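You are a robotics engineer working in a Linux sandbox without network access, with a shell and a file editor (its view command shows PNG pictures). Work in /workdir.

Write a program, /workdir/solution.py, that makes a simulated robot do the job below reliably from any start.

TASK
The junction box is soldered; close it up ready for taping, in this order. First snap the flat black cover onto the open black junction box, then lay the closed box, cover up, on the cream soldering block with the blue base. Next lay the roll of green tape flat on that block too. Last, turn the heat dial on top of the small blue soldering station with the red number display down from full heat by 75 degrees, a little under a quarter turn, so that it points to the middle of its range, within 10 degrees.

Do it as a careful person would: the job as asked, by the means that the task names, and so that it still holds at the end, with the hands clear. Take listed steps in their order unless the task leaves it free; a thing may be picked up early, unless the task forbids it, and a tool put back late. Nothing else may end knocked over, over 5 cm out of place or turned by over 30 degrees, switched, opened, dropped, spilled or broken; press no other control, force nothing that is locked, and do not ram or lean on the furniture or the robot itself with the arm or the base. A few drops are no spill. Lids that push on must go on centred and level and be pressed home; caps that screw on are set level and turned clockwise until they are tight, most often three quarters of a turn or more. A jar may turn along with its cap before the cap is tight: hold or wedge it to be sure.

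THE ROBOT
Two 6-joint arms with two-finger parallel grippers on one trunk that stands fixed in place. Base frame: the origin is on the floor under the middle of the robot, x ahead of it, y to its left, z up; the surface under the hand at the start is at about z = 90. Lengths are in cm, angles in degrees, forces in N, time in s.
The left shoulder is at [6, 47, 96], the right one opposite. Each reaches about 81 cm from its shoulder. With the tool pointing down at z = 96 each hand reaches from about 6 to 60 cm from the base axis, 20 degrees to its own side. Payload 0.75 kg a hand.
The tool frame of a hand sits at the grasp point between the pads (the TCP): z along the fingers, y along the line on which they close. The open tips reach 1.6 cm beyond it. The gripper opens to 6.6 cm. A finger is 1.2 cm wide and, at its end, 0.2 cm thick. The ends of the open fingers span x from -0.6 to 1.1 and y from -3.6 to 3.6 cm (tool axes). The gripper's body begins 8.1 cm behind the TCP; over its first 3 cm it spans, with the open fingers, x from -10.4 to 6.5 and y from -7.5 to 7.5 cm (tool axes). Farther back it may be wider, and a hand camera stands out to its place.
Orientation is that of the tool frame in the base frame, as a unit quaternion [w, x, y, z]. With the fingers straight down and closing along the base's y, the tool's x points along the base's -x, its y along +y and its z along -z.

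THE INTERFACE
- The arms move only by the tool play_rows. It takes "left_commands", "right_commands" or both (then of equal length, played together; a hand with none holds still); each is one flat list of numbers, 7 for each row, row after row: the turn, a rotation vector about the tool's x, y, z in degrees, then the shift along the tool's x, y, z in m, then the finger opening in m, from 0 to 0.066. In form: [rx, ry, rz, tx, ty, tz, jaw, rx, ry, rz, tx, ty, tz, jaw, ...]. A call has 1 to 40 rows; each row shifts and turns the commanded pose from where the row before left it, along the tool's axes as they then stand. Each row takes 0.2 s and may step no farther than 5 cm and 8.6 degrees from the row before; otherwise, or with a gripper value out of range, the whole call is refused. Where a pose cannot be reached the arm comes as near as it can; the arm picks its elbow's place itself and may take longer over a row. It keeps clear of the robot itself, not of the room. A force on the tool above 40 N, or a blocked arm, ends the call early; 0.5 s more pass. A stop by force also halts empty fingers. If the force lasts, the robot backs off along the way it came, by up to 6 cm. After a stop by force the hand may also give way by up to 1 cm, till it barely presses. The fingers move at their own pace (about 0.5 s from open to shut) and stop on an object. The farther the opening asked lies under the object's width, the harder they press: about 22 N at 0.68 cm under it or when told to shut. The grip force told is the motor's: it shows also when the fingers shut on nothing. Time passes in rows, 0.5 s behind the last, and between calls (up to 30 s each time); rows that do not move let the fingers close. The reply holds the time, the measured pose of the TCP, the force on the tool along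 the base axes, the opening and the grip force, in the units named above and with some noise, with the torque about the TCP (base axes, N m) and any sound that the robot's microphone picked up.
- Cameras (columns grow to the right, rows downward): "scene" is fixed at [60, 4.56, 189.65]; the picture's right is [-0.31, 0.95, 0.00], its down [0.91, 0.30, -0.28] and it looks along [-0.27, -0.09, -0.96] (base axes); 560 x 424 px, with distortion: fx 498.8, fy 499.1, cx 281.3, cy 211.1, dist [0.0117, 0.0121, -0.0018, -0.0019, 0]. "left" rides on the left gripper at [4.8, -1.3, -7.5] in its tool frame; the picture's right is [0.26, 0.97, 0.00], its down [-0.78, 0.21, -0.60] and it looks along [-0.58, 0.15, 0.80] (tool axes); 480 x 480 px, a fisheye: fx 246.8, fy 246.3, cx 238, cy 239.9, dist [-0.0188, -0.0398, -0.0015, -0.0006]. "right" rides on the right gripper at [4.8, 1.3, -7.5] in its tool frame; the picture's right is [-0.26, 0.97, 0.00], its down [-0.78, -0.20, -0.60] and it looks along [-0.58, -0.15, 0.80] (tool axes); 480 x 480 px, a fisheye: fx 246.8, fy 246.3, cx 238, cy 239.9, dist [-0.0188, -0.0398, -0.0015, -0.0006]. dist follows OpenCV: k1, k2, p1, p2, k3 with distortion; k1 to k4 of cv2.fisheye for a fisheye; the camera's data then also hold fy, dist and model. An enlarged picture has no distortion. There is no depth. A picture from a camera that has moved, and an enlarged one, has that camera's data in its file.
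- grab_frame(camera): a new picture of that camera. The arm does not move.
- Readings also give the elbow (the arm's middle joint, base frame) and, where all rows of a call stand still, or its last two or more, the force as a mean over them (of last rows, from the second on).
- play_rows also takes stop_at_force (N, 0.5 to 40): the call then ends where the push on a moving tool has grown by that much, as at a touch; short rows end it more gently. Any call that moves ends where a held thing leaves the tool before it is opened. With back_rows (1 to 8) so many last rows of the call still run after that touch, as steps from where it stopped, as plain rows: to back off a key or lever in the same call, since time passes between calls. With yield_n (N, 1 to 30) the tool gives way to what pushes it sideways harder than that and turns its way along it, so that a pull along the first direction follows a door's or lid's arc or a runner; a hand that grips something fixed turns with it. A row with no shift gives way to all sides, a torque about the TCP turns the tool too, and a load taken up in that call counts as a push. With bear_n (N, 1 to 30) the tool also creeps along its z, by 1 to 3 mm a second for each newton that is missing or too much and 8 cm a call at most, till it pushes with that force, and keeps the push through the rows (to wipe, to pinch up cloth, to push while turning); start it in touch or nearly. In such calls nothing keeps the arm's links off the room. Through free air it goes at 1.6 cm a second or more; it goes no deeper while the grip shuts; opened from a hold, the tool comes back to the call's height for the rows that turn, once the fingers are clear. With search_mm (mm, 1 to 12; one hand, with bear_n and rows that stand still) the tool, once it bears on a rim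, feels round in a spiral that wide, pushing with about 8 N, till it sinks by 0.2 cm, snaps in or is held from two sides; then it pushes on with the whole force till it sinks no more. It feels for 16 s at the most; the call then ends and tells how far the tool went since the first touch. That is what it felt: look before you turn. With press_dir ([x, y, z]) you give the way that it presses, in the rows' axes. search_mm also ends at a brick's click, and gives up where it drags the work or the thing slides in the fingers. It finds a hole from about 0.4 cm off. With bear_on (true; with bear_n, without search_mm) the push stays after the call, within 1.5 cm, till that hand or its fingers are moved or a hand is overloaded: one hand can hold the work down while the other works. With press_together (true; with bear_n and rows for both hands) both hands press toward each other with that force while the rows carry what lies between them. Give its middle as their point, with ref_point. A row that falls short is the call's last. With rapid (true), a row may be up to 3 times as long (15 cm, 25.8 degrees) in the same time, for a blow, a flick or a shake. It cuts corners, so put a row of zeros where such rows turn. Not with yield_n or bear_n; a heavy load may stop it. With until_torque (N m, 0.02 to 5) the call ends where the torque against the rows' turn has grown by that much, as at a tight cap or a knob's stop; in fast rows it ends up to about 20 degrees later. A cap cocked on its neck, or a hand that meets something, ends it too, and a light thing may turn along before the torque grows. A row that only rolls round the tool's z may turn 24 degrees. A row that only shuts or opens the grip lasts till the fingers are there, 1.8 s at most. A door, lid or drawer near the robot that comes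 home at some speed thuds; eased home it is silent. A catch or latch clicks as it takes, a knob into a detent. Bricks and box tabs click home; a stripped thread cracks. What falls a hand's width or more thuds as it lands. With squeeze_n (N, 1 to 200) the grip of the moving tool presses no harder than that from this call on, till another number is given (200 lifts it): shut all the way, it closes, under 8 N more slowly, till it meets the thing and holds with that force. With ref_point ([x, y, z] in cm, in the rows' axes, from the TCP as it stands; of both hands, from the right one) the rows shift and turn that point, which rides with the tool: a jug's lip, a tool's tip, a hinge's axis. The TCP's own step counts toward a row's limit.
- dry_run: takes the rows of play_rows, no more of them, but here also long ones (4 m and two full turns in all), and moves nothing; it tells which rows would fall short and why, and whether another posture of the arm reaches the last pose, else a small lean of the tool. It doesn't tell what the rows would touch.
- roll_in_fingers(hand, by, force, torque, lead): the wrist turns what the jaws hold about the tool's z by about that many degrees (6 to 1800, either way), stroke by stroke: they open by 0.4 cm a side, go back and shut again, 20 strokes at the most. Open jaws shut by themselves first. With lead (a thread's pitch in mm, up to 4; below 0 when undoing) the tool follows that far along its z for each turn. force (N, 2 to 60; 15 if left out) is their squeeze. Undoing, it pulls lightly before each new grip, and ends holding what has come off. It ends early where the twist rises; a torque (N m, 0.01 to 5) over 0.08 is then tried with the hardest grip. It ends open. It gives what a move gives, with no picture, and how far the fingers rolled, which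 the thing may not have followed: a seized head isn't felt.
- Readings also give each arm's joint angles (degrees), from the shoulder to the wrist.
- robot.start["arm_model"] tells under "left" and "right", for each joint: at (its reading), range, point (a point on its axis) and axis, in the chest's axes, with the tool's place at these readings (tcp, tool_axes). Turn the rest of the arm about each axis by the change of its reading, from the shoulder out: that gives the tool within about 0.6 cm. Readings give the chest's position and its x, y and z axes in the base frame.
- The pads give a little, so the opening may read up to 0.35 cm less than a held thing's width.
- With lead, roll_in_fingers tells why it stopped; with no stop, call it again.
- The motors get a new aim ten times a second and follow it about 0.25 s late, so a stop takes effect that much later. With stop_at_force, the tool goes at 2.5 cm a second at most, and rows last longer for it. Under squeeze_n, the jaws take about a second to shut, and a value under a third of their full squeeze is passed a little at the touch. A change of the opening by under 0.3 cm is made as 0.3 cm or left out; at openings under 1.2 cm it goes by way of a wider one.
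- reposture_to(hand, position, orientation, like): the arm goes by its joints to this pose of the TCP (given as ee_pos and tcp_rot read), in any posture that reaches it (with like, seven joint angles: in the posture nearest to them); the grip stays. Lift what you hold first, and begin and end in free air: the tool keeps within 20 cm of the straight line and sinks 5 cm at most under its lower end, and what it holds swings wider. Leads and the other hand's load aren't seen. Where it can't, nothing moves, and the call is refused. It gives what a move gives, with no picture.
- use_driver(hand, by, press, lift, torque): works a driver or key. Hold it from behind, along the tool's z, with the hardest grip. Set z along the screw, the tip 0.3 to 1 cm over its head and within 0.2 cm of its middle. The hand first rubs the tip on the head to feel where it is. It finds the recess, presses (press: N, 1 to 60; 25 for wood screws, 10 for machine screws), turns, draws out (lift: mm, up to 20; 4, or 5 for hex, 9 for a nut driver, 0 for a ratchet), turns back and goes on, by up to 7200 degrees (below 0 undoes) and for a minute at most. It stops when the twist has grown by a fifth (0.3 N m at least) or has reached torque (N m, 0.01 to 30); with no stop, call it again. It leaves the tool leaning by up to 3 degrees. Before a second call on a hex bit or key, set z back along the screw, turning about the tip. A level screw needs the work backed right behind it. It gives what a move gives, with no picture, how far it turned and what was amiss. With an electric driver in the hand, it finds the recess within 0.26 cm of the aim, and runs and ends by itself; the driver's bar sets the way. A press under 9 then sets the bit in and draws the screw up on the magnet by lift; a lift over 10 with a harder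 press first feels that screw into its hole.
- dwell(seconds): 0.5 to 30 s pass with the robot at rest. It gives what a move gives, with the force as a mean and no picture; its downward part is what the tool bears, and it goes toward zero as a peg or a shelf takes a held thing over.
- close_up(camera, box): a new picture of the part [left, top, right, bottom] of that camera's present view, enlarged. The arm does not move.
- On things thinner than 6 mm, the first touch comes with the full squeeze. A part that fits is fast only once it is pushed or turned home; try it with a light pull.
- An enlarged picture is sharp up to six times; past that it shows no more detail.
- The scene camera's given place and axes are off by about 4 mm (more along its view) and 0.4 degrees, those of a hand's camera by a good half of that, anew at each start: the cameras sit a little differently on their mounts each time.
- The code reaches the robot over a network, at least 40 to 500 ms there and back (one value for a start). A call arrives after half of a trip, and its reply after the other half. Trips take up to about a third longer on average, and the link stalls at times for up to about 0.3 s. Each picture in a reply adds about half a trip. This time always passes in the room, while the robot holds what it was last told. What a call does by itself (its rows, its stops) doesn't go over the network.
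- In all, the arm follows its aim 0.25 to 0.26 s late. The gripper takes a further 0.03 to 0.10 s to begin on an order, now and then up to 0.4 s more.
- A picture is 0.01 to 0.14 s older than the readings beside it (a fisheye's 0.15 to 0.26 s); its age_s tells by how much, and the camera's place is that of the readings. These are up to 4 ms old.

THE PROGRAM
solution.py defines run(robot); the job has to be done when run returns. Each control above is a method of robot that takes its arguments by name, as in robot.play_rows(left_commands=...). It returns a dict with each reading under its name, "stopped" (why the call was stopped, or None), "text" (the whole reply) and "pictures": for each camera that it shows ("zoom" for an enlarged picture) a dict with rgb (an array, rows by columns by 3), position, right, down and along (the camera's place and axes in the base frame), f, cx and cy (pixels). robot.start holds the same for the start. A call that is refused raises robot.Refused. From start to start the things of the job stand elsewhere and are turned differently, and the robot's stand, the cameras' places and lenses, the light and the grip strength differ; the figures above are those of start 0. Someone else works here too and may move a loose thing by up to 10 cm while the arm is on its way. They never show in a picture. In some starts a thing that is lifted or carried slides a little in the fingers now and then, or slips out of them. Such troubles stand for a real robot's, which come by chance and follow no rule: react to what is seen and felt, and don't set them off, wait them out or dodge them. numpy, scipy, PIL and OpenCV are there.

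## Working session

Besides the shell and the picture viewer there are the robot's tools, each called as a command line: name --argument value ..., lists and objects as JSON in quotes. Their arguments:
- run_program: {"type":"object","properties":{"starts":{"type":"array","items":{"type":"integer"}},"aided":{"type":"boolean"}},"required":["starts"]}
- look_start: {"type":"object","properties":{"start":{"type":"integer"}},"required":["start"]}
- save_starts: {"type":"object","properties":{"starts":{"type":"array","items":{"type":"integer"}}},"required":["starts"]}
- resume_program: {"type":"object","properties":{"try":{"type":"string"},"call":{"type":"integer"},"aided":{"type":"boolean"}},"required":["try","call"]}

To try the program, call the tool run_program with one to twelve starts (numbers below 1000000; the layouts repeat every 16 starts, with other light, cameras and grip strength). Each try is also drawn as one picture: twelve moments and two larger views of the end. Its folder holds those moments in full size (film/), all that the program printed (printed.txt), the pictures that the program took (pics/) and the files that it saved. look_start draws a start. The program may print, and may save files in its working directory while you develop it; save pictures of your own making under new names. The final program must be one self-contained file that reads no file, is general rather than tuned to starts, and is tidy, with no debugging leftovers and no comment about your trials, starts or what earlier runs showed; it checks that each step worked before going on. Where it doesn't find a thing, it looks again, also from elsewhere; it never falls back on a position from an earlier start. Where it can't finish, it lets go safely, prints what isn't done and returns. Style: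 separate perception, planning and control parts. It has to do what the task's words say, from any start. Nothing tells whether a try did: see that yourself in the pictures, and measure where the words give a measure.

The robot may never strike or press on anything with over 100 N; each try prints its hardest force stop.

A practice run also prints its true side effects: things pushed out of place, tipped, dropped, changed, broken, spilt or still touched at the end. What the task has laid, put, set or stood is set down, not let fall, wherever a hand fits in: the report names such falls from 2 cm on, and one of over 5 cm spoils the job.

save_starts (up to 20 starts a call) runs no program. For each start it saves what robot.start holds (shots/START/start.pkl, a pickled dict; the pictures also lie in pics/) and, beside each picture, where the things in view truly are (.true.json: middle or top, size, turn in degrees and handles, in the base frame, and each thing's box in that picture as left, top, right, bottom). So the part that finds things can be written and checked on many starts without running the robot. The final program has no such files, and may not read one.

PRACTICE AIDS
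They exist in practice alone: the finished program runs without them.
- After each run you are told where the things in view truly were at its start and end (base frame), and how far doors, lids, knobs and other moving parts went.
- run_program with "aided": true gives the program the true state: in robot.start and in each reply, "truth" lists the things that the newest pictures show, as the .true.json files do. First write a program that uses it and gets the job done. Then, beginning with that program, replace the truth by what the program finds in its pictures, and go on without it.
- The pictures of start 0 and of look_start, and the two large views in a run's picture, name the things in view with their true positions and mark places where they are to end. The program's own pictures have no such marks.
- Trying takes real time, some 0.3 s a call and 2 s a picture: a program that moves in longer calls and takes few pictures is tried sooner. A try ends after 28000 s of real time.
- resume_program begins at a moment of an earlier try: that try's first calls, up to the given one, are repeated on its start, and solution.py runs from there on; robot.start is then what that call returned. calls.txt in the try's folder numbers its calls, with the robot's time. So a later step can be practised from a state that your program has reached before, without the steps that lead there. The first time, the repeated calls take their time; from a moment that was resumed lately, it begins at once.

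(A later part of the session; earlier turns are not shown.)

```bash
cd /workdir && cat src/p7_plan.py src/p8_control.py
```

```text
# ======================================================================================
# Planning. Costs add up; 1 is a slight drawback, UNFIT rules a choice out.
# ======================================================================================

UNFIT = 1000.0
REGRASP_COST = 6.0
CRUISE_HEIGHT = 18.0
HOVER = 1.8

# pose: of the tool in the thing's frame. width: what the shut fingers then read.
Grasp = namedtuple("Grasp", "pose opening width cost")
Places = namedtuple("Places", "poses costs")
Transfer = namedtuple("Transfer", "cost name side grasp place")


@cache
def grasps_of(name):
    """The tape is taken by its wall, the others across their width, and the open box also by its gland."""
    leans = (-8, 0, 10, 18, 26, 33, 40, 47)
    if name == "tape":
        wall = TAPE_RADIUS - TAPE_BORE
        asides = np.array([1, -1]) * (TAPE_BORE + wall / 2 + 0.1)
        return [Grasp(upright((0, 0, 0), heading) @ hand_pose(0, lean, (0.025 * lean - 0.5, aside, 0.5)),
                      wall + room, wall, (lean / 25) ** 2 + 2 * (2.2 - room))
                for heading, aside, lean, room in product(range(0, 360, 30), asides, leans[1:-1], (2.2, 1.4))]
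    width, height = {"cover": (3.85, 0.08), "box": (3.6, 0.4), "closed box": (3.75, 0.5)}[name]
    grasps = [Grasp(hand_pose(heading, lean, (along, 0, height + max(0.004 * lean, -0.017 * lean))),
                    width + room, width, ((lean - 12) / 30) ** 2 + along ** 2 + 3 * (1.4 - room))
              for heading, lean, along, room in product((0, 180), leans, (0, 1, -1, 2, -2), (1.4, 0.8))]
    if name == "box":
        grasps += [Grasp(hand_pose(180, lean, (4.9, 0, 0.3)), 2.6, 1.2, 5) for lean in leans[1:-1]]
        grasps += [Grasp(hand_pose(0, lean, (4.2, 0, 0.4)), 2.6, 1.2, 5) for lean in leans[:3]]
    return grasps


def hand_points(opening):
    """Points round the fingers and the body of a hand, and the cost of each cm that they reach into a thing."""
    sections = [(1.57, -0.12, 0.84, 0.18), (0.8, -0.4, 1.0, 0.55), (0.0, -0.7, 1.15, 0.9),
                (-1.4, -1.2, 1.4, 1.55), (-4.0, -2.2, 2.8, 3.0)]
    fingers = [[(x, side * (opening / 2 + y + margin), z) for z, low, high, y in sections
                for x in (low - margin, high) for side in (1, -1)] for margin in (0.1, 0.7)]
    body = [(x, side * y, z) for side in (1, -1) for x, y, z in
            [(6.8, 2.5, -7.0), (3.2, 5.0, -7.3), (3.2, 8.3, -7.3), (-3.0, 8.3, -7.3), (3.2, 9.5, -8.0),
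             (-6.0, 3.0, -7.3), (-11.0, 3.0, -7.3), (4.0, 4.5, -14.0), (4.0, 4.5, -21.0)]]
    parts = (*fingers, body)
    return np.vstack(parts), np.repeat((8.0, 0.7, 3.0), [len(part) for part in parts])


def intrusion(ground, points):
    """How deep, up to 1 cm, the points lie in the bench or in what stands on it."""
    return np.clip(ground[cells(points)] + BENCH - points[..., 2], 0, 1)


def posture_costs(chain, poses):
    elbow, wrist, roll = chain.bends(poses)
    return ((np.maximum(50 - elbow, 0) / 11) ** 2 + (np.maximum(38 - wrist, 0) / 10) ** 2 + (roll / 80) ** 2
            + UNFIT * ((elbow < 22) | (wrist < 17) | (wrist > 118) | (np.abs(roll) > 125)))


def grasp_costs(belief, ground, name, poses, grasps=None):
    """The cost of having hold of the thing, by hand, pose of the thing and grasp."""
    grasps = grasps or grasps_of(name)
    costs = np.zeros((len(SIDES), len(poses), len(grasps)))
    for index, grasp in enumerate(grasps):
        tools = poses @ grasp.pose
        raised = frame(UP * 2.5) @ tools
        points, weights = hand_points(grasp.opening)
        costs[:, :, index] = [posture_costs(belief.chains[side], raised) for side in SIDES]
        costs[:, :, index] += intrusion(ground, apply(tools, points)) @ weights + grasp.cost / 2
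    return costs


def crowding(ground, name, poses):
    """The cost of laying the thing at each of the poses, from what stands under it or close by."""
    under, *near = (intrusion(ground, apply(poses, sole_of(name, margin) + UP * 0.3)).max(-1)
                    for margin in (0.5, 1.2, 1.9))
    return UNFIT * (under > 0) + 1.5 * sum(near)


def places_from(poses, costs):
    return Places(poses[costs < max(UNFIT, costs.min() + 1)], costs[costs < max(UNFIT, costs.min() + 1)])


def seats_on(box_poses):
    """Both ways round of the cover on each box."""
    seats = np.array([COVER_SEAT, COVER_SEAT @ upright((0, 0, 0), 180)])
    poses = (box_poses.reshape(-1, 1, 4, 4) @ seats).reshape(-1, 4, 4)
    return Places(poses, np.zeros(len(poses)))


def bench_places(ground, name, near):
    """Free places on the bench round a pose."""
    poses = np.array([upright((near[0, 3] + x, near[1, 3] + y, BENCH), heading_of(near[:3, 0]) + heading)
                      for x, y, heading in product(range(-12, 13, 3), range(-21, 22, 3), range(0, 360, 30))])
    return places_from(poses, crowding(ground, name, poses) + 0.08 * apart(poses, near))


def block_places(belief, ground, name):
    """Places well inside the block's top: the tape's toward the nearer end, the box's clear of that."""
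    block = belief.pose("block")
    ends = apply(block, [(5.2, 0, 0), (-5.2, 0, 0)])
    sign = 1 - 2 * np.argmin(np.min([np.linalg.norm(ends - c.shoulder, axis=1) for c in belief.chains.values()], 0))
    local = np.array([upright((x, y, BLOCK_TOP[2]), heading) for x, y, heading in
                      product(np.arange(-6, 6.1, 1), np.arange(-2, 2.1, 1), range(0, 360, 15))])
    sole = apply(local, sole_of(name, 0.0))[..., :2]
    margin = (BLOCK_TOP[:2] - np.abs(sole)).min((1, 2))
    costs = UNFIT * (margin < 0.5) + 2 * np.maximum(1.6 - margin, 0) + crowding(ground, name, block @ local)
    if name != "tape":
        room = np.linalg.norm(sole - (5.2 * sign, 0), axis=-1).min(1) - TAPE_RADIUS
        costs += 4 * np.clip(1.8 - room, 0, 5)
    return places_from(block @ local, costs + 0.1 * apart(local, np.eye(4)))


class Planner:
    """Chooses the hand, the grasp and the place for each transfer, and shuns grasps that have failed."""

    def __init__(self, belief):
        self.belief, self.failed = belief, []

    def shun(self, transfer):
        self.failed.append((transfer.side, self.belief.pose(transfer.name) @ transfer.grasp.pose))

    def closing(self):
        """The next transfer: the cover onto the box, or first the box to a better spot."""
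        belief = self.belief
        box, cover, bare = belief.pose("box"), belief.pose("cover"), belief.ground("box", "cover")
        stops = bench_places(belief.ground("box"), "box", box)
        covering = (grasp_costs(belief, bare, "cover", cover[None])
                    + grasp_costs(belief, bare, "cover", seats_on(stops.poses).poses)).min((0, 2))
        onward = self._onward_costs(bare, "closed box", np.concatenate([box[None], stops.poses]),
                                    block_places(belief, bare, "closed box"))
        cramped = 3 * np.maximum(9 - apart(stops.poses, cover), 0)
        costs = stops.costs + REGRASP_COST + covering.reshape(-1, 2).min(1) + onward[1:] + cramped
        direct, aside = self._best("cover", seats_on(box), bare), self._best("box", Places(stops.poses, costs))
        later = min(onward[0], onward.min() + 2 * REGRASP_COST)
        rides_on_box = apply(cover, corners_of(COVER))[:, 2].min() > BENCH + 0.7
        return direct if direct.cost + later <= aside.cost or rides_on_box else aside

    def to_block(self, name):
        """The next transfer of the thing: onto the block, or first to a better spot on the bench."""
        ground = self.belief.ground(name)
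        places = block_places(self.belief, ground, name)
        direct = self._best(name, places)
        if direct.cost < 2 * REGRASP_COST:
            return direct
        stops = bench_places(ground, name, self.belief.pose(name))
        costs = stops.costs + REGRASP_COST + self._onward_costs(ground, name, stops.poses, places)
        return min(direct, self._best(name, Places(stops.poses, costs)), key=lambda transfer: transfer.cost)

    def place_for(self, side, grasp, places, ground):
        """The best of the places for what the hand holds, as it holds it now."""
        name = self.belief.held_by(side)
        grasp = grasp._replace(pose=inverse(self.belief.pose(name)) @ self.belief.pose(side))
        costs = grasp_costs(self.belief, ground, name, places.poses, [grasp])[SIDES.index(side), :, 0]
        return places.poses[np.argmin(costs + places.costs)]

    def _best(self, name, places, ground_there=None):
        """The cheapest way to take the thing from where it lies to one of the places with a single grasp."""
        pose, ground, grasps = self.belief.pose(name), self.belief.ground(name), grasps_of(name)
        costs = (grasp_costs(self.belief, ground, name, pose[None]) + places.costs[:, None]
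                 + grasp_costs(self.belief, ground if ground_there is None else ground_there, name, places.poses))
        for side, failed in self.failed:
            distances = np.array([difference(failed, pose @ grasp.pose) / loose(2, 20) for grasp in grasps])
            costs[SIDES.index(side)] += 2 * np.exp(-np.square(distances).sum(1))
        side, place, grasp = np.unravel_index(np.argmin(costs), costs.shape)
        return Transfer(costs.min(), name, SIDES[side], grasps[grasp], places.poses[place])

    def _onward_costs(self, ground, name, poses, places):
        """For each pose, the cost of taking the thing from there to the best of the places."""
        ending = (grasp_costs(self.belief, ground, name, places.poses) + places.costs[:, None]).min(1, keepdims=True)
        return (grasp_costs(self.belief, ground, name, poses) + ending).min((0, 2))


def plan_carry(chain, ground, name, held, start, end):
    """Tool poses on a low, clear way from start to end for a thing held at that pose in the tool's frame."""
    points, weights = hand_points(4.0)
    sole = apply(held, sole_of(name, 0.8) - UP * 1.2)
    points, weights = np.vstack([points, sole]), np.r_[weights, np.full(len(sole), 4.0)]
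    across = unit(np.cross(UP, end[:3, 3] - start[:3, 3]))
    lowest = max(start[2, 3], end[2, 3])

    def way(rise, detour):
        first, last = (shifted(pose, UP * (lowest + rise - pose[2, 3])) for pose in (start, end))
        return [first, *(shifted(pose, across * detour) for pose in chain.line(first, last, (0.3, 0.7))), last]

    def cost(choice):
        stops = way(*choice)
        poses = np.array([p for a, b in zip(stops, stops[1:]) for p in chain.line(a, b, np.linspace(0, 1, 9))])
        return ((intrusion(ground, apply(poses, points)) @ weights).max() + posture_costs(chain, poses).max()
                + 1.5 * choice[0] + 0.1 * abs(choice[1]))

    return way(*min(product((0, 0.8, 1.6, 2.6, 4), (0, 2, -2, 4, -4, 7, -7, 10, -10)), key=cost)) + [end]


def overhead(chain, pose):
    """A pose high over the given one, from which the hand travels clear of everything on the bench."""
    return chain.within_reach(shifted(pose, UP * max(BENCH + CRUISE_HEIGHT - pose[2, 3], 0)))


def parking_pose(chain):
    """A pose beside the bench, out of the scene camera's way."""
    return hand_pose(0, 0, (chain.shoulder[0] + 15, 0.85 * chain.shoulder[1], BENCH + 26))


def lookouts(chain):
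    """Poses from which a hand camera looks over the bench."""
    headings = -np.sign(chain.shoulder[1]) * np.array([55, 30, 10])
    return [hand_pose(h, 25, chain.shoulder * (1, 1, 0) + 54 * toward(h) + UP * (BENCH + 19)) for h in headings]


def plan_dial(belief):
    """The hand for the dial, and its axes for pushing the dial's bar with shut fingertips."""
    station = belief.pose("station")

    def cost(choice):
        side, heading, lean = choice
        tools = np.array([station @ hand_pose(heading, lean, (1.5, -1, DIAL_HEIGHT + rise)) for rise in (-1, 1.5)])
        return posture_costs(belief.chains[side], tools).max() + ((heading - 45) / 15) ** 2 + (lean / 40) ** 2

    side, heading, lean = min(product(SIDES, range(20, 56, 5), range(30, 66, 2)), key=cost)
    return side, hand_pose(heading, lean, (0, 0, 0))


def dial_touch(station, hand, angle, radius):
    """The tool's pose when its fingertips touch the right face of the dial's bar, at that angle of the dial
    and that far along the bar. hand is the tool's pose in the station's axes, its tips at the origin."""
    tips = apply(hand, list(product((-0.12, 0.84), (-0.18, 0.18), (1.57,))))
    leading = tips[np.argmax(tips @ toward(angle + 90))] * (1, 1, 0)
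    touch = radius * toward(angle) - DIAL_BAR_WIDTH / 2 * toward(angle + 90)
    return station @ shifted(hand, touch - leading + UP * (PANEL_HEIGHT + 0.95))


# ======================================================================================
# Control
# ======================================================================================


class Setback(Exception):
    """A step did not go as planned."""


class Arm:
    """Drives one soft arm to true poses, aiming each joint ahead by the lag that its friction causes."""

    # Each joint's reading less its aim, after the angle has fallen and after it has risen. The lags are
    # learnt on the way, within a leeway: more than that comes from a touch.
    LAGS = np.array([[0.15, 1.85, 0.4, 0.3, 0.45, 0.1], [-0.15, -0.5, -0.5, 0.1, -0.05, -0.1]])
    LEEWAY = np.array([[1.0, 1.0, 1.2, 1.2, 1.0, 1.0], [1.0, 0.55, 1.2, 1.2, 1.0, 1.0]])
    STIFFNESS = np.radians([260, 260, 400, 50, 50, 50])

    def __init__(self, robot, belief, side):
        self.robot, self.belief, self.side, self.chain = robot, belief, side, belief.chains[side]
        self.lags, self.sounds = self.LAGS.copy(), ""
        self._read(robot.start)
        self.aim, self.rest, self.jaw = self.joints, self.joints, FULL_GAP

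    @property
    def pose(self):
        return self.belief.pose(self.side)

    def _read(self, reply):
        w, x, y, z = reply[self.side + "_tcp_rot"]
        read = frame(reply[self.side + "_ee_pos"], Rotation.from_quat([x, y, z, w]).as_matrix())
        self.joints = self.chain.solve(read, np.array(reply[self.side + "_joint angles"])[Chain.MOVING])
        self.gap, self.reply = reply[self.side + "_finger_gap"], reply
        self.sounds += str(reply.get("heard", ""))
        self.belief.set_posture(self.side, self.joints, self.gap)

    def _play(self, aims, **options):
        poses = [self.chain.forward(aim) for aim in [self.aim, *aims]]
        steps = [difference(a, b) for a, b in zip(poses, poses[1:])]
        for first in range(0, len(steps), 40):
            rows = [[*step[3:], *step[:3] / 100, self.jaw / 100] for step in steps[first:first + 40]]
            self._read(self.robot.play_rows(**{self.side + "_commands": np.ravel(rows).tolist()}, **options))
            self.aim = aims[first + len(rows) - 1]
            trouble = self.reply["stopped"] or next((key for key in self.reply if "out of reach" in key), None)
            if trouble:
                self.aim = self.rest = self.joints
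                raise Setback(f"the {self.side} arm stopped: {trouble}")

    def _follow(self, path, learn):
        """Lead the joint readings along the path."""
        aims, aim, at, rising, moved = [], self.aim, self.joints, np.zeros(6, int), np.zeros(6, bool)
        for joints in path:
            moving = np.abs(joints - at) > 0.03
            rising, at, moved = np.where(moving, joints > at, rising), np.where(moving, joints, at), moved | moving
            goal = np.where(moving, joints - self.lags[rising, range(6)], aim)
            step = difference(self.chain.forward(aim), self.chain.forward(goal))
            count = int(max(np.linalg.norm(step[:3]) / 4.5, np.linalg.norm(step[3:]) / 8)) + 1
            aims += list(np.linspace(aim, goal, count + 1)[1:])
            aim = goal
        self._play(aims + [aim])
        self.rest = self.joints
        if learn:
            self.lags[rising, range(6)] += 0.7 * moved * (self.joints - aim - self.lags[rising, range(6)])
            self.lags = np.clip(self.lags, self.LAGS - self.LEEWAY, self.LAGS + self.LEEWAY)

    def move(self, *poses, speed=15.0, touching=False):
        """Go through the poses on straight lines, at about that speed in cm/s, and slow down at the end."""
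        path, start = [self.joints], self.pose
        for index, pose in enumerate(poses, 1):
            step = difference(start, pose)
            count = int(max(np.linalg.norm(step[:3]) / (0.2 * speed), np.linalg.norm(step[3:]) / 6)) + 1
            easing = [count - 0.45, count - 0.15] if index == len(poses) and count > 1 else []
            for between in self.chain.line(start, pose, np.r_[1:count, easing, count] / count):
                path.append(self.belief.joints_for(self.side, between, path[-1]))
            start = pose
        self._follow(path[1:], learn=speed <= 6 and not touching)

    def settle(self, pose, across=0.08, height=0.15, tries=6):
        """Go to the pose and correct until the tool is that near to it."""
        for _ in range(tries):
            error = self.pose[:3, 3] - pose[:3, 3]
            if (np.linalg.norm(error[:2]) < across and abs(error[2]) < height
                    and np.linalg.norm(difference(pose, self.pose)[3:]) < 1.5):
                return
            self.move(pose, speed=4)

    def grip(self, jaw):
        self.jaw = jaw
        self._play([self.aim] * 2)

    def press(self, force):
        """From a touch, bear straight down with that force. The joints' give is allowed for, so that the
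        tool does not push sideways."""
        torques = self.chain.torques(self.joints, -UP * force)
        goal = self.rest - self.lags.mean(0) + torques / self.STIFFNESS
        self._play(list(np.linspace(self.aim, goal, 5)[1:]) + [goal])
```

```bash
cd /workdir && cat src/p9_job.py; cat dev/rec.py dev/inj.py
```

```text
class Hand:
    """One arm's skills, each guided and checked by the hand's camera."""

    def __init__(self, arm, eyes):
        self.arm, self.eyes, self.belief = arm, eyes, eyes.belief
        self.grasp, self.camera_fitted = None, False

    @property
    def load(self):
        return self.belief.held_by(self.arm.side)

    def expect(self, *names, watching=()):
        """Take a picture. It has to show the things about where they are thought to be, and must not show
        that a watched one has gone."""
        view = self.eyes.view(self.arm.side)
        for shift, swing in ((0.04, 0.6), (0.25, 4), (0.7, 12)):
            doubts = {name: loose(shift, swing) if name == self.load else lying(min(shift, 0.25), min(swing, 4))
                      for name in names}
            matches = self.belief.observe(view, doubts)
            amiss = [name for name in names if not confirms(matches[name])]
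            if not amiss:
                break
        amiss += [name for name in watching if refutes(matches[name])]
        if amiss:
            raise Setback(f"the {amiss[0]} is not where it was")

    def travel(self, pose):
        chain = self.arm.chain
        self.arm.move(overhead(chain, self.arm.pose), overhead(chain, pose), chain.within_reach(pose), speed=20)

    def rise(self, height):
        self.arm.move(self.arm.chain.within_reach(shifted(self.arm.pose, UP * height)), speed=6)

    def park(self):
        pose = parking_pose(self.arm.chain)
        if np.linalg.norm(self.arm.pose[:3, 3] - pose[:3, 3]) > 5:
            self.rise(3)
            self.arm.jaw = FULL_GAP
            self.travel(pose)
        if not self.camera_fitted:
            self.eyes.find_fingers(self.arm.side)
            self.camera_fitted = True

    def holding_at(self, place, height=0.0):
        """The tool's pose with which the load is that high over the place."""
        return shifted(place @ inverse(self.belief.pose(self.load)) @ self.arm.pose, UP * height)

    def reach_round(self, name, grasp, watching):
        """Bring the open fingers round the thing."""
        def above(height):
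            return shifted(self.belief.pose(name) @ grasp.pose, UP * height)

        clear = corners_of(SHAPES[name])[:, 2].max() - apply(grasp.pose, FINGERTIP)[2]
        self.arm.jaw = grasp.opening
        self.travel(above(8))
        self.expect(name, watching=watching)
        self.arm.move(self.arm.chain.within_reach(above(3)), speed=6)
        self.expect(name, watching=watching)
        self.arm.settle(above(clear + 0.6), across=0.12, height=0.4)
        self.arm.move(above(0.1), speed=3)
        self.expect(watching=(name, *watching))
        self.arm.settle(above(0), across=0.15, height=min(0.3 * clear, 0.25), tries=3)
        if np.linalg.norm(self.arm.pose[:3, 3] - above(0)[:3, 3]) > 0.6:
            raise Setback(f"the fingers did not get round the {name}")

    def take(self, name, grasp):
        self.grasp = grasp
        self.arm.grip(0.0)
        if abs(self.arm.gap - grasp.width) > 0.45:
            raise Setback(f"the fingers shut to {self.arm.gap} cm, which does not fit the {name}")
        self.belief.put(name, self.belief.pose(name), lying(0.15, 2) + loose(0.05, 0.8), self.arm.side)
        self.arm.move(shifted(self.arm.pose, UP * HOVER), speed=4)
        self.expect(name)

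    def carry(self, place):
        """Bring the load to just over the place."""
        held = inverse(self.arm.pose) @ self.belief.pose(self.load)
        self.arm.move(*plan_carry(self.arm.chain, self.belief.ground(), self.load, held, self.arm.pose,
                                  self.holding_at(place, HOVER)), speed=9)

    def lower(self, place, across=0.2):
        """Lower the load onto the place, until what is under it stops the hand."""
        self.arm.settle(self.holding_at(place, 0.7), across, height=0.3)
        for depth in (0.2, 0.5, 0.8, 1.1):
            self.arm.move(self.holding_at(place, -depth), speed=2, touching=True)
            height = self.belief.pose(self.load)[2, 3] - place[2, 3]
            if height < -0.25 or height + depth > (0.12 if height < 0.25 else 0.7):
                break

    def set_down(self, place):
        self.lower(place)
        self.arm.press(0)
        self.let_go()

    def press_home(self, seat):
        """Line the cover up with its seat on the box and press it on. Return whether it snapped."""
        self.expect("cover", "box")
        self.arm.settle(self.holding_at(self.belief.pose("box") @ seat, 0.9), across=0.15, height=0.3)
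        self.expect("cover", "box")
        self.lower(self.belief.pose("box") @ seat, across=0.07)
        for force in (12, 18, 24, 30):
            if "snap" not in self.arm.sounds:
                self.arm.press(force)
        self.arm.press(0)
        return "snap" in self.arm.sounds

    def check_grip(self):
        """Forget a load that has left the fingers."""
        self.arm.grip(0.0)
        if self.arm.gap < self.grasp.width / 2:
            self.belief.lose(self.load)

    def let_go(self):
        if self.load:
            pose = self.belief.pose(self.load)
            foot = BENCH + self.belief.tops()[cells(pose[:3, 3])]
            self.belief.put(self.load, upright((*pose[:2, 3], foot), heading_of(pose[:3, 0])), lying(0.3, 4))
        self.arm.grip(min(max(self.grasp.opening, self.arm.gap + 0.6), FULL_GAP))
        self.grasp = None

    def push_dial(self, posture, angle):
        """Push the dial's bar round with shut fingertips, reading the dial after each step, to the middle."""
        def touch(aim, height=0.0):
            return shifted(dial_touch(self.belief.pose("station"), posture, aim, radius), UP * height)

        radius = 1.6 if angle < 0 else -1.4
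        aim = angle - np.degrees(0.7 / radius)
        self.travel(shifted(touch(aim, 6), -8 * unit(touch(aim)[:3, 2] * (1, 1, 0))))
        self.expect("station")
        self.arm.jaw = 0.0
        self.arm.move(touch(aim, 3), speed=6)
        self.expect("station")
        self.arm.settle(touch(aim, 1.6), across=0.2, height=0.4)
        self.arm.settle(touch(aim), across=0.2, height=0.25)
        while angle is not None and -angle * np.sign(radius) > 2 and (aim - angle) * np.sign(radius) < 40:
            aim += np.sign(radius) * np.clip(0.8 * abs(angle), 3, 25)
            self.arm.move(touch(aim), speed=2, touching=True)
            angle = self.eyes.dial_angle()
        self.arm.move(touch(aim - np.degrees(0.4 / radius), 0.3), speed=3, touching=True)
        self.rise(2.5)


# ======================================================================================
# The job
# ======================================================================================

Step = namedtuple("Step", "title needs is_done advance")


class Job:
    ROUNDS = 16
    DIAL_TOLERANCE = 5.0

    def __init__(self, robot):
        self.belief = Belief(robot.start)
        self.eyes, self.planner = Eyes(robot, self.belief), Planner(self.belief)
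        self.hands = {side: Hand(Arm(robot, self.belief, side), self.eyes) for side in SIDES}
        self.troubles = (Setback, robot.Refused)
        self.closed = False
        self.steps = [
            Step("snap the cover onto the box", ("block", "box", "cover"), lambda: self.closed, self.close_box),
            *(Step(f"lay the {name} on the block", ("block", name), partial(self.lies_on_block, name),
                   partial(self.lay_on_block, name)) for name in ("closed box", "tape")),
            Step("turn the dial to the middle", ("station",), self.dial_is_set, self.turn_dial)]

    def run(self):
        """Work at the first step that is not seen to be done, until none is left. Return those left."""
        left = self.steps
        for round_number in range(self.ROUNDS + 3):
            try:
                self.stand_back()
                self.survey()
                left = list(dropwhile(lambda step: step.is_done(), self.steps))
                if not left or round_number >= self.ROUNDS:
                    break
                if self.missing(*left[0].needs):
                    self.search(self.missing(*left[0].needs))
                else:
                    left[0].advance()
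            except self.troubles as trouble:
                print(f"Setback: {trouble}")
        return left

    def missing(self, *names):
        return [name for name in names if name not in self.belief.things]

    def stand_back(self):
        for hand in self.hands.values():
            if hand.load:
                self.note_snap(hand)
                hand.check_grip()
            if hand.load:
                self.lay_aside(hand)
            if hand.grasp:
                hand.let_go()
            hand.park()

    def survey(self):
        self.eyes.survey(["block", "station"])
        if self.closed and "closed box" not in self.belief.things:
            self.closed = "box" in self.eyes.survey(["box"])
        self.eyes.survey(["tape"] + (["closed box"] if self.closed else ["box", "cover"]))
        self.eyes.map_clutter()

    def search(self, names):
        """Look over the bench with the hands' cameras."""
        for side, hand in self.hands.items():
            for pose in lookouts(hand.arm.chain):
                hand.travel(pose)
                names = self.eyes.survey(names, side)
                if not names:
                    return
            hand.park()
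        raise Setback(f"the {names[0]} is not to be seen")

    def lies_on_block(self, name):
        if self.missing("block", name):
            return False
        pose = inverse(self.belief.pose("block")) @ self.belief.pose(name)
        return ((np.abs(apply(pose, sole_of(name, 0.0))[:, :2]) < BLOCK_TOP[:2] + 0.2).all()
                and abs(pose[2, 3] - BLOCK_TOP[2]) < 0.6 and tilt_of(pose) < 8)

    def dial_is_set(self):
        angle = None if self.missing("station") else self.eyes.dial_angle()
        return angle is not None and abs(angle) <= self.DIAL_TOLERANCE

    def pick(self, transfer, watching=()):
        hand = self.hands[transfer.side]
        self.planner.shun(transfer)
        hand.reach_round(transfer.name, transfer.grasp, watching)
        hand.take(transfer.name, transfer.grasp)
        return hand

    def shift(self, transfer):
        hand = self.pick(transfer)
        hand.carry(transfer.place)
        hand.expect(transfer.name, watching=["block"] if transfer.place[2, 3] > BENCH + 1 else [])
        hand.set_down(transfer.place)

    def lay_aside(self, hand):
        """Bring the load down on a spot that the hand's camera shows to be free."""
        ground = self.belief.ground()
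        unsure = np.maximum(ground, self.eyes.unsure_ground(hand.arm.side))
        places = bench_places(ground, hand.load, self.belief.pose(hand.load))
        covered = intrusion(unsure, apply(places.poses, sole_of(hand.load, 1.2))).sum(1)
        place = self.planner.place_for(hand.arm.side, hand.grasp, Places(places.poses, places.costs + covered), ground)
        hand.rise(max(BENCH + 3.2 - self.belief.pose(hand.load)[2, 3], 0.5))
        hand.carry(place)
        hand.set_down(place)

    def note_snap(self, hand):
        """A cover that has snapped on is from then on part of the closed box."""
        if hand.load == "cover" and "snap" in hand.arm.sounds:
            cover, box = self.belief.pose("cover"), self.belief.pose("box")
            half_turns = round(angle_between(cover[:3, 0], box[:3, 0]) / 180)
            self.belief.put("closed box", cover @ inverse(COVER_SEAT) @ upright((0, 0, 0), 180 * half_turns),
                            loose(0.15, 3), hand.arm.side)
            self.belief.forget("box", "cover")
            self.closed = True

    def close_box(self):
        transfer = self.planner.closing()
        if transfer.name == "box":
            self.shift(transfer)
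            return
        seat = inverse(self.belief.pose("box")) @ transfer.place
        self.hands[transfer.side].arm.sounds = ""
        hand = self.pick(transfer, watching=["box"])
        hand.carry(self.belief.pose("box") @ seat)
        for _ in range(3):
            if hand.press_home(seat):
                self.note_snap(hand)
                hand.let_go()
                return
            hand.rise(1.2)
        raise Setback("the cover did not snap on")

    def lay_on_block(self, name):
        self.shift(self.planner.to_block(name))

    def turn_dial(self):
        angle = self.eyes.dial_angle()
        if angle is None:
            raise Setback("the dial's mark is not to be seen")
        side, posture = plan_dial(self.belief)
        self.hands[side].push_dial(posture, angle)


def run(robot):
    for step in Job(robot).run():
        print(f"Not done: {step.title}.")

import pickle, traceback, time
np.set_printoptions(precision=2, suppress=True, linewidth=200)
DBG = open('debug.txt', 'w')
class Rec:
    def __init__(s, robot):
        s._r = robot; s.start = robot.start; s.Refused = robot.Refused; s.log = [('start', {}, robot.start)]
    def __getattr__(s, name):
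        f = getattr(s._r, name)
        def g(**kw):
            r = f(**kw); s.log.append((name, kw, r))
            if r.get('heard') or r.get('stopped'): dbg('!!', r.get('heard'), r.get('stopped'))
            return r
        return g
    def save(s):
        for e in s.log:
            for p in e[2].get('pictures', {}).values():
                if p['rgb'].ndim == 3: p['rgb'] = cv2.imencode('.jpg', p['rgb'], [1, 96, cv2.IMWRITE_JPEG_SAMPLING_FACTOR, cv2.IMWRITE_JPEG_SAMPLING_FACTOR_444])[1].ravel()
        pickle.dump(s.log, open('log.pkl', 'wb')); pickle.dump(SNAPS, open('beliefs.pkl', 'wb'))
SNAPS = []
def dbg(*a): print(len(REC.log) - 1, *a, file=DBG, flush=True)
def fm(m): return ' '.join(f"{k.replace(' fingers','F')}:{v.hits}/{v.misses}/{v.blanks}" for k,v in m.items() if sum(v))
def pp(p): return f"({p[0,3]:.2f},{p[1,3]:.2f},{p[2,3]:.2f} h{heading_of(p[:3,0]):.0f} t{tilt_of(p):.0f})"
def hook(cls, name, after=None, before=None):
    f = cls[name] if isinstance(cls, dict) else getattr(cls, name)
    def g(*a, **k):
        c = before(*a, **k) if before else None
        r = f(*a, **k)
        if after: after(r, c, *a, **k)
        return r
    if isinstance(cls, dict): cls[name] = g
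    else: setattr(cls, name, g)
def _b(b, v, d):
    SNAPS.append((len(REC.log) - 1, b.mean.copy(), b.cov.copy(), dict(b.slots), {k: (t.parent, t.anchor) for k, t in b.things.items()}, d, v.white))
    return b.pose(v.camera) if v.camera in SIDES else None
hook(Belief, 'observe', before=_b, after=lambda r, c, b, v, d: dbg('  see', v.camera, list(d), fm(r), 'chi %.0f' % getattr(b, 'last_fit', [0] * 4)[3], difference(c, b.pose(v.camera)) if c is not None else '', ('held', b.mean[b.slots[b.held_by(v.camera)]]) if b.held_by(v.camera) else ''))
hook(Eyes, '_verify', lambda r, c, e, n, *a: dbg(' verify', n, r, '%.2f' % e.last_likeness, pp(e.belief.pose(n))))
hook(Eyes, 'dial_angle', lambda r, c, e: dbg('DIAL', r and round(r, 1), 'true', [t.get('now') for t in REC.log[-1][2].get('truth', []) if 'heat dial' in t['name']]))
hook(Arm, 'move', lambda r, c, a, *p, **k: dbg('    mv', a.side[0], p[-1][:3, 3], 'err', a.pose[:3, 3] - p[-1][:3, 3], 'bend', np.round(a.chain.bends(a.pose)), 'F', a.reply[a.side + '_force'], a.gap))
hook(Arm, 'press', lambda r, c, a, f: dbg('    press', f, a.pose[:3, 3], a.reply[a.side + '_force']))
hook(Arm, 'grip', lambda r, c, a, f: dbg('    grip', f, a.gap))
def _pl(t): return f"cost {t.cost:.1f} {t.side} lean {180 - tilt_of(t.grasp.pose):.0f} x {apply(t.grasp.pose, FINGERTIP)[0]:.0f} open {t.grasp.opening:.1f} to {pp(t.place)}"
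hook(Planner, 'closing', lambda r, c, *a: dbg('PLAN', r.name, _pl(r)))
hook(Planner, 'to_block', lambda r, c, *a: dbg('PLAN', r.name, _pl(r)))
hook(Planner, 'place_for', lambda r, c, *a: dbg('PLAN aside', pp(r)))
hook(globals(), 'plan_dial', lambda r, c, *a: dbg('PLAN dial', r[0], round(heading_of(r[1][:3, 2])), round(180 - tilt_of(r[1]))))
hook(globals(), 'plan_carry', lambda r, c, *a: dbg('  way', *[p[:3, 3] for p in r]))
hook(Setback, '__init__', lambda r, c, s, t: dbg('SETBACK', t))
_run = run
def run(robot):
    global REC
    REC = Rec(robot); t = time.process_time()
    try: globals().get('go', _run)(REC)
    except Exception: print(traceback.format_exc()[-700:]); dbg(traceback.format_exc())
    finally: REC.save(); dbg('cpu', time.process_time() - t)

# test only: drop each thing once on its way, at an awkward spot
RNG = np.random.default_rng(); DROPPED = {'box', 'tape'}; _carry = Hand.carry
def carry(self, place):
    name = self.load
    if name in DROPPED: return _carry(self, place)
    DROPPED.add(name)
    held = inverse(self.arm.pose) @ self.belief.pose(name); ch = self.arm.chain
    way = plan_carry(ch, self.belief.ground(), name, held, self.arm.pose, self.holding_at(place, HOVER))
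    P = [p for a, b in zip(way, way[1:4]) for p in ch.line(a, b, np.linspace(0, 1, 30))]
    if name == 'cover':
        d = np.array([apart(p @ held, place) for p in P]); want = RNG.uniform(2.2, 4.8)
    else:
        d = np.array([(np.abs((inverse(self.belief.pose('block')) @ p @ held)[:2, 3]) - (10.3, 6.25)).max() for p in P]); want = RNG.uniform(-0.3, 1.8)
    k = np.argmin(np.abs(d - want)); dbg('NOTE drop', name, round(d[k], 1))
    self.arm.move(*way[:k // 30 + 1], P[k], speed=9)
    self.arm.grip(self.arm.gap + 1.0); self.arm.grip(0.0)
    raise Setback('injected slip')
Hand.carry = carry; Job.ROUNDS = 11
_init = Job.__init__
def init(self, robot): _init(self, robot); self.steps = self.steps[:2]
Job.__init__ = init; Job.ROUNDS = 8
```

```bash
cd /workdir && cat dev/l.sh dev/s.sh; dev/l.sh runs/024_start30 30 90 170 | head -120
```

```text
#!/bin/bash
# l.sh run from to
awk -v a=$2 -v b=$3 '$1>=a && $1<=b' $1/debug.txt | sed -e 's/  */ /g' -e "s/('held', array(/H/" -e 's/\[ /[/g' -e 's/, /,/g' -e 's/0\.\([0-9]\)/.\1/g;s/\([0-9]\)\.\([0-9]*\)XX//' >/dev/null
awk -v a=$2 -v b=$3 '$1>=a && $1<=b' $1/debug.txt | sed -e 's/  */ /g' -e "s/('held', array(/H/" -e 's/\[ /[/g' -e 's/, /,/g' -e 's/ bend \[[^]]*\]//' | cut -c1-${4:-200}
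#!/bin/bash
for r in "$@"; do echo "== $r"; grep -E "PLAN|SETBACK|!!|gone|unclear|Error|NOTE" $r/debug.txt | sed -e 's/  */ /g' -e 's/array//g' | cut -c1-130; echo dial $(grep DIAL $r/debug.txt | awk '{print $3}'); done
30 mv l [30.91 5.66 94.94] err [0.17 -0.09 0.27] F [1.7,-0.9,6.5] 5.2
31 see left ['cover'] leftF:34/0/1 block:12/4/0 station:5/0/0 cover:49/0/0 box:35/1/2 chi 4 [0.04 -0.04 0.07 -0.15 0.16 -0.09] 
32 mv l [30.92 5.69 92.96] err [0.17 0.03 0.12] F [1.2,-0.6,6.8] 5.2
33 mv l [30.92 5.69 92.96] err [0.05 0.05 -0.05] F [2.9,-2.0,3.9] 5.2
34 mv l [30.92 5.69 92.03] err [-0.06 -0. 0.11] F [1.6,0.0,5.4] 5.2
35 see left [] leftF:40/0/0 block:13/0/0 cover:42/0/0 box:12/0/1 chi 2 [0.01 0.04 0.06 -0.04 0.04 0.1 ] 
36 mv l [30.95 5.66 91.93] err [0.03 0.1 0.04] F [-8.9,6.5,1.3] 5.2
37 grip 0.0 3.78
38 mv l [31.02 5.72 93.82] err [0.08 0.04 0.53] F [3.6,-3.0,-8.9] 3.78
39 see left ['cover'] leftF:24/0/1 block:12/3/0 station:6/3/0 cover:24/2/1 box:20/0/2 chi 2 [-0. 0.02 -0.01 0.02 0.06 0.07] H[-0.08,-0.09,0.05,0.09,-0.03,-0.2 ]))
39 way [31.12 5.76 99.17] [33.14 3.78 99.17] [35.83 1.14 99.17] [37.85 -0.84 99.17] [37.85 -0.84 95.17]
39 NOTE drop cover 4.2
40 mv l [34.62 2.33 99.17] err [0.08 -0.01 -0.11] F [-6.6,13.5,-1.7] 3.78
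41 grip 4.779999999999999 4.79
42 grip 0.0 0.0
42 SETBACK injected slip
43 grip 0.0 0.0
44 grip 5.25 5.2
45 mv l [34.7 2.23 102.13] err [-0. -0.01 0. ] F [1.6,-0.8,-9.3] 5.2
46 mv l [21.84 39.96 117.57] err [-0.52 0.07 0.37] F [1.6,-2.1,-7.3] 6.61
48 see scene ['block'] block:193/0/0 tape:37/3/9 box:33/0/0 chi 1 
48 verify block there 1.04 (53.14,13.84,90.00 h88 t0)
49 see scene ['station'] station:175/0/0 chi 1 
49 verify station there 1.00 (66.99,-15.33,90.01 h-0 t0)
51 see scene ['tape'] block:65/0/0 tape:99/0/21 chi 3 
51 verify tape there 1.00 (40.41,18.90,90.00 h2 t0)
52 see scene ['box'] block:20/0/0 box:124/0/23 chi 0 
52 verify box there 0.93 (39.50,-0.92,90.00 h176 t0)
53 see scene ['cover'] box:69/0/1 cover:101/0/0 chi 3 
53 verify cover there 0.97 (34.17,2.54,90.38 h141 t15)
53 PLAN cover cost 4.7 left lean 26 x 0 open 4.7 to (39.58,-0.97,91.37 h176 t0)
54 mv l [33.82 2.83 100.29] err [0.06 0.09 -0.21] F [1.0,-1.3,6.3] 4.7
55 see left ['cover'] leftF:40/0/7 block:39/0/0 station:25/13/7 tape:9/0/0 box:32/0/0 cover:48/0/0 chi 9 [0.04 0.19 0.1 -0.83 -0.02 -0.03] 
56 mv l [33.94 2.74 95.69] err [-0.02 0.06 -0.18] F [-1.5,-0.3,6.5] 4.7
57 see left ['cover'] leftF:40/1/6 block:30/0/0 station:9/20/11 tape:6/1/0 box:28/0/2 cover:55/0/0 chi 2 [0. -0. -0.02 0.06 -0.12 0.07] 
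58 mv l [33.95 2.73 93.82] err [-0.06 0.01 0. ] F [-0.4,-1.5,6.9] 4.7
59 mv l [33.95 2.73 92.8 ] err [0.03 0.01 0.16] F [0.3,-2.3,6.4] 4.7
60 see left [] leftF:38/0/4 block:21/0/0 station:8/27/5 tape:3/0/0 box:15/0/3 cover:57/0/0 chi 4 [-0.03 0.05 0.01 0.21 -0.09 0.1 ] 
61 mv l [33.99 2.73 92.71] err [0.01 0.04 0.01] F [0.4,-0.4,6.1] 4.7
62 grip 0.0 3.78
63 mv l [33.97 2.74 94.45] err [-0.24 -0.14 -0.02] F [0.4,-1.2,-10.2] 3.78
64 see left ['cover'] leftF:24/0/1 block:28/0/0 station:1/23/9 tape:3/0/0 cover:55/1/10 chi 5 [-0.01 -0.01 0.04 0.08 0.06 0.1 ] H[0.01,-0.01,0.09,-0.97,0.69,-0.65]))
64 way [33.75 2.57 95. ] [35.53 1.53 95. ] [37.9 0.14 95. ] [39.67 -0.9 95. ] [39.67 -0.9 95. ]
65 mv l [39.67 -0.9 95. ] err [-0.21 -0.3 -0.3 ] F [-11.8,22.0,-4.3] 3.78
66 see left ['cover','box'] leftF:26/0/1 block:15/0/0 station:7/0/2 tape:21/0/0 box:35/0/0 cover:50/0/2 chi 10 [-0.1 0.11 0.02 -0.18 -0.71 -0.41] H[0. ,-0.03,0.06,-1.95,0
67 mv l [39.77 -0.91 94.13] err [-0.25 -0.19 -0.52] F [13.7,-23.9,1.0] 3.78
68 mv l [39.77 -0.91 94.13] err [0.1 -0.06 -0.15] F [12.9,-23.9,1.3] 3.78
69 see left ['cover','box'] leftF:29/0/0 block:14/0/0 station:7/2/2 tape:17/0/0 box:37/0/0 cover:51/0/0 chi 29 [-0.05 0.03 0.01 -0.01 -0.16 0.12] H[0.01,-0.01,-0.14,-1.11
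70 mv l [39.83 -0.91 94.13] err [0.02 -0.14 -0.5 ] F [-12.5,20.7,-4.6] 3.78
71 mv l [39.83 -0.91 94.13] err [-0.04 0.26 -0.54] F [1.8,-4.7,-7.5] 3.78
72 mv l [39.83 -0.91 94.13] err [0.14 -0.17 0.29] F [2.3,-2.9,-6.0] 3.78
73 mv l [39.83 -0.91 94.13] err [0.03 -0.19 0.36] F [14.7,-24.8,2.0] 3.78
74 !! None stopped in row 2 (left hand): the held thing left the tool; the commanded pose is now the measured one
74 SETBACK the left arm stopped: stopped in row 2 (left hand): the held thing left the tool; the commanded pose is now the measured one
75 grip 0.0 0.0
76 grip 4.65 4.7
77 mv l [39.81 -1.05 97.17] err [-0.08 0.2 0.63] F [1.3,-0.3,-8.8] 4.7
78 mv l [21.84 39.96 117.57] err [-0.98 0.49 -0.13] F [4.3,-3.0,1.2] 6.59
80 see scene ['block'] block:193/0/0 tape:38/1/11 box:1/12/19 chi 1 
80 verify block there 1.04 (53.36,13.78,90.00 h88 t0)
81 see scene ['station'] station:175/0/0 chi 0 
81 verify station there 1.00 (67.17,-15.45,90.01 h-1 t0)
83 see scene ['tape'] block:64/0/0 tape:104/0/16 chi 0 
83 verify tape there 1.00 (40.68,18.87,90.00 h5 t0)
84 see scene ['box'] block:20/0/0 box:20/78/49 chi 6 
84 verify box gone -0.11 (39.76,-0.92,90.00 h176 t0)
85 see scene ['box'] block:7/0/0 box:50/1/100 chi 0 
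85 verify box unclear 0.45 (43.75,-7.25,90.00 h0 t0)
86 see scene ['box'] block:38/0/0 box:95/7/46 chi 4 
86 verify box unclear 0.44 (39.75,0.75,90.00 h-0 t0)
87 see scene ['box'] box:15/62/73 chi 1 
87 verify box gone 0.12 (39.75,-8.00,90.00 h-156 t0)
88 see scene ['box'] block:76/0/0 box:29/17/87 chi 22 
88 verify box unclear 0.53 (52.60,-0.02,91.00 h-77 t17)
89 see scene ['box'] block:34/0/0 box:17/49/79 chi 3 
89 verify box gone 0.30 (45.00,-4.75,90.00 h-18 t0)
90 see scene ['cover'] block:42/0/0 cover:113/0/28 chi 4 
90 verify cover there 0.92 (39.61,0.70,90.00 h-4 t0)
```

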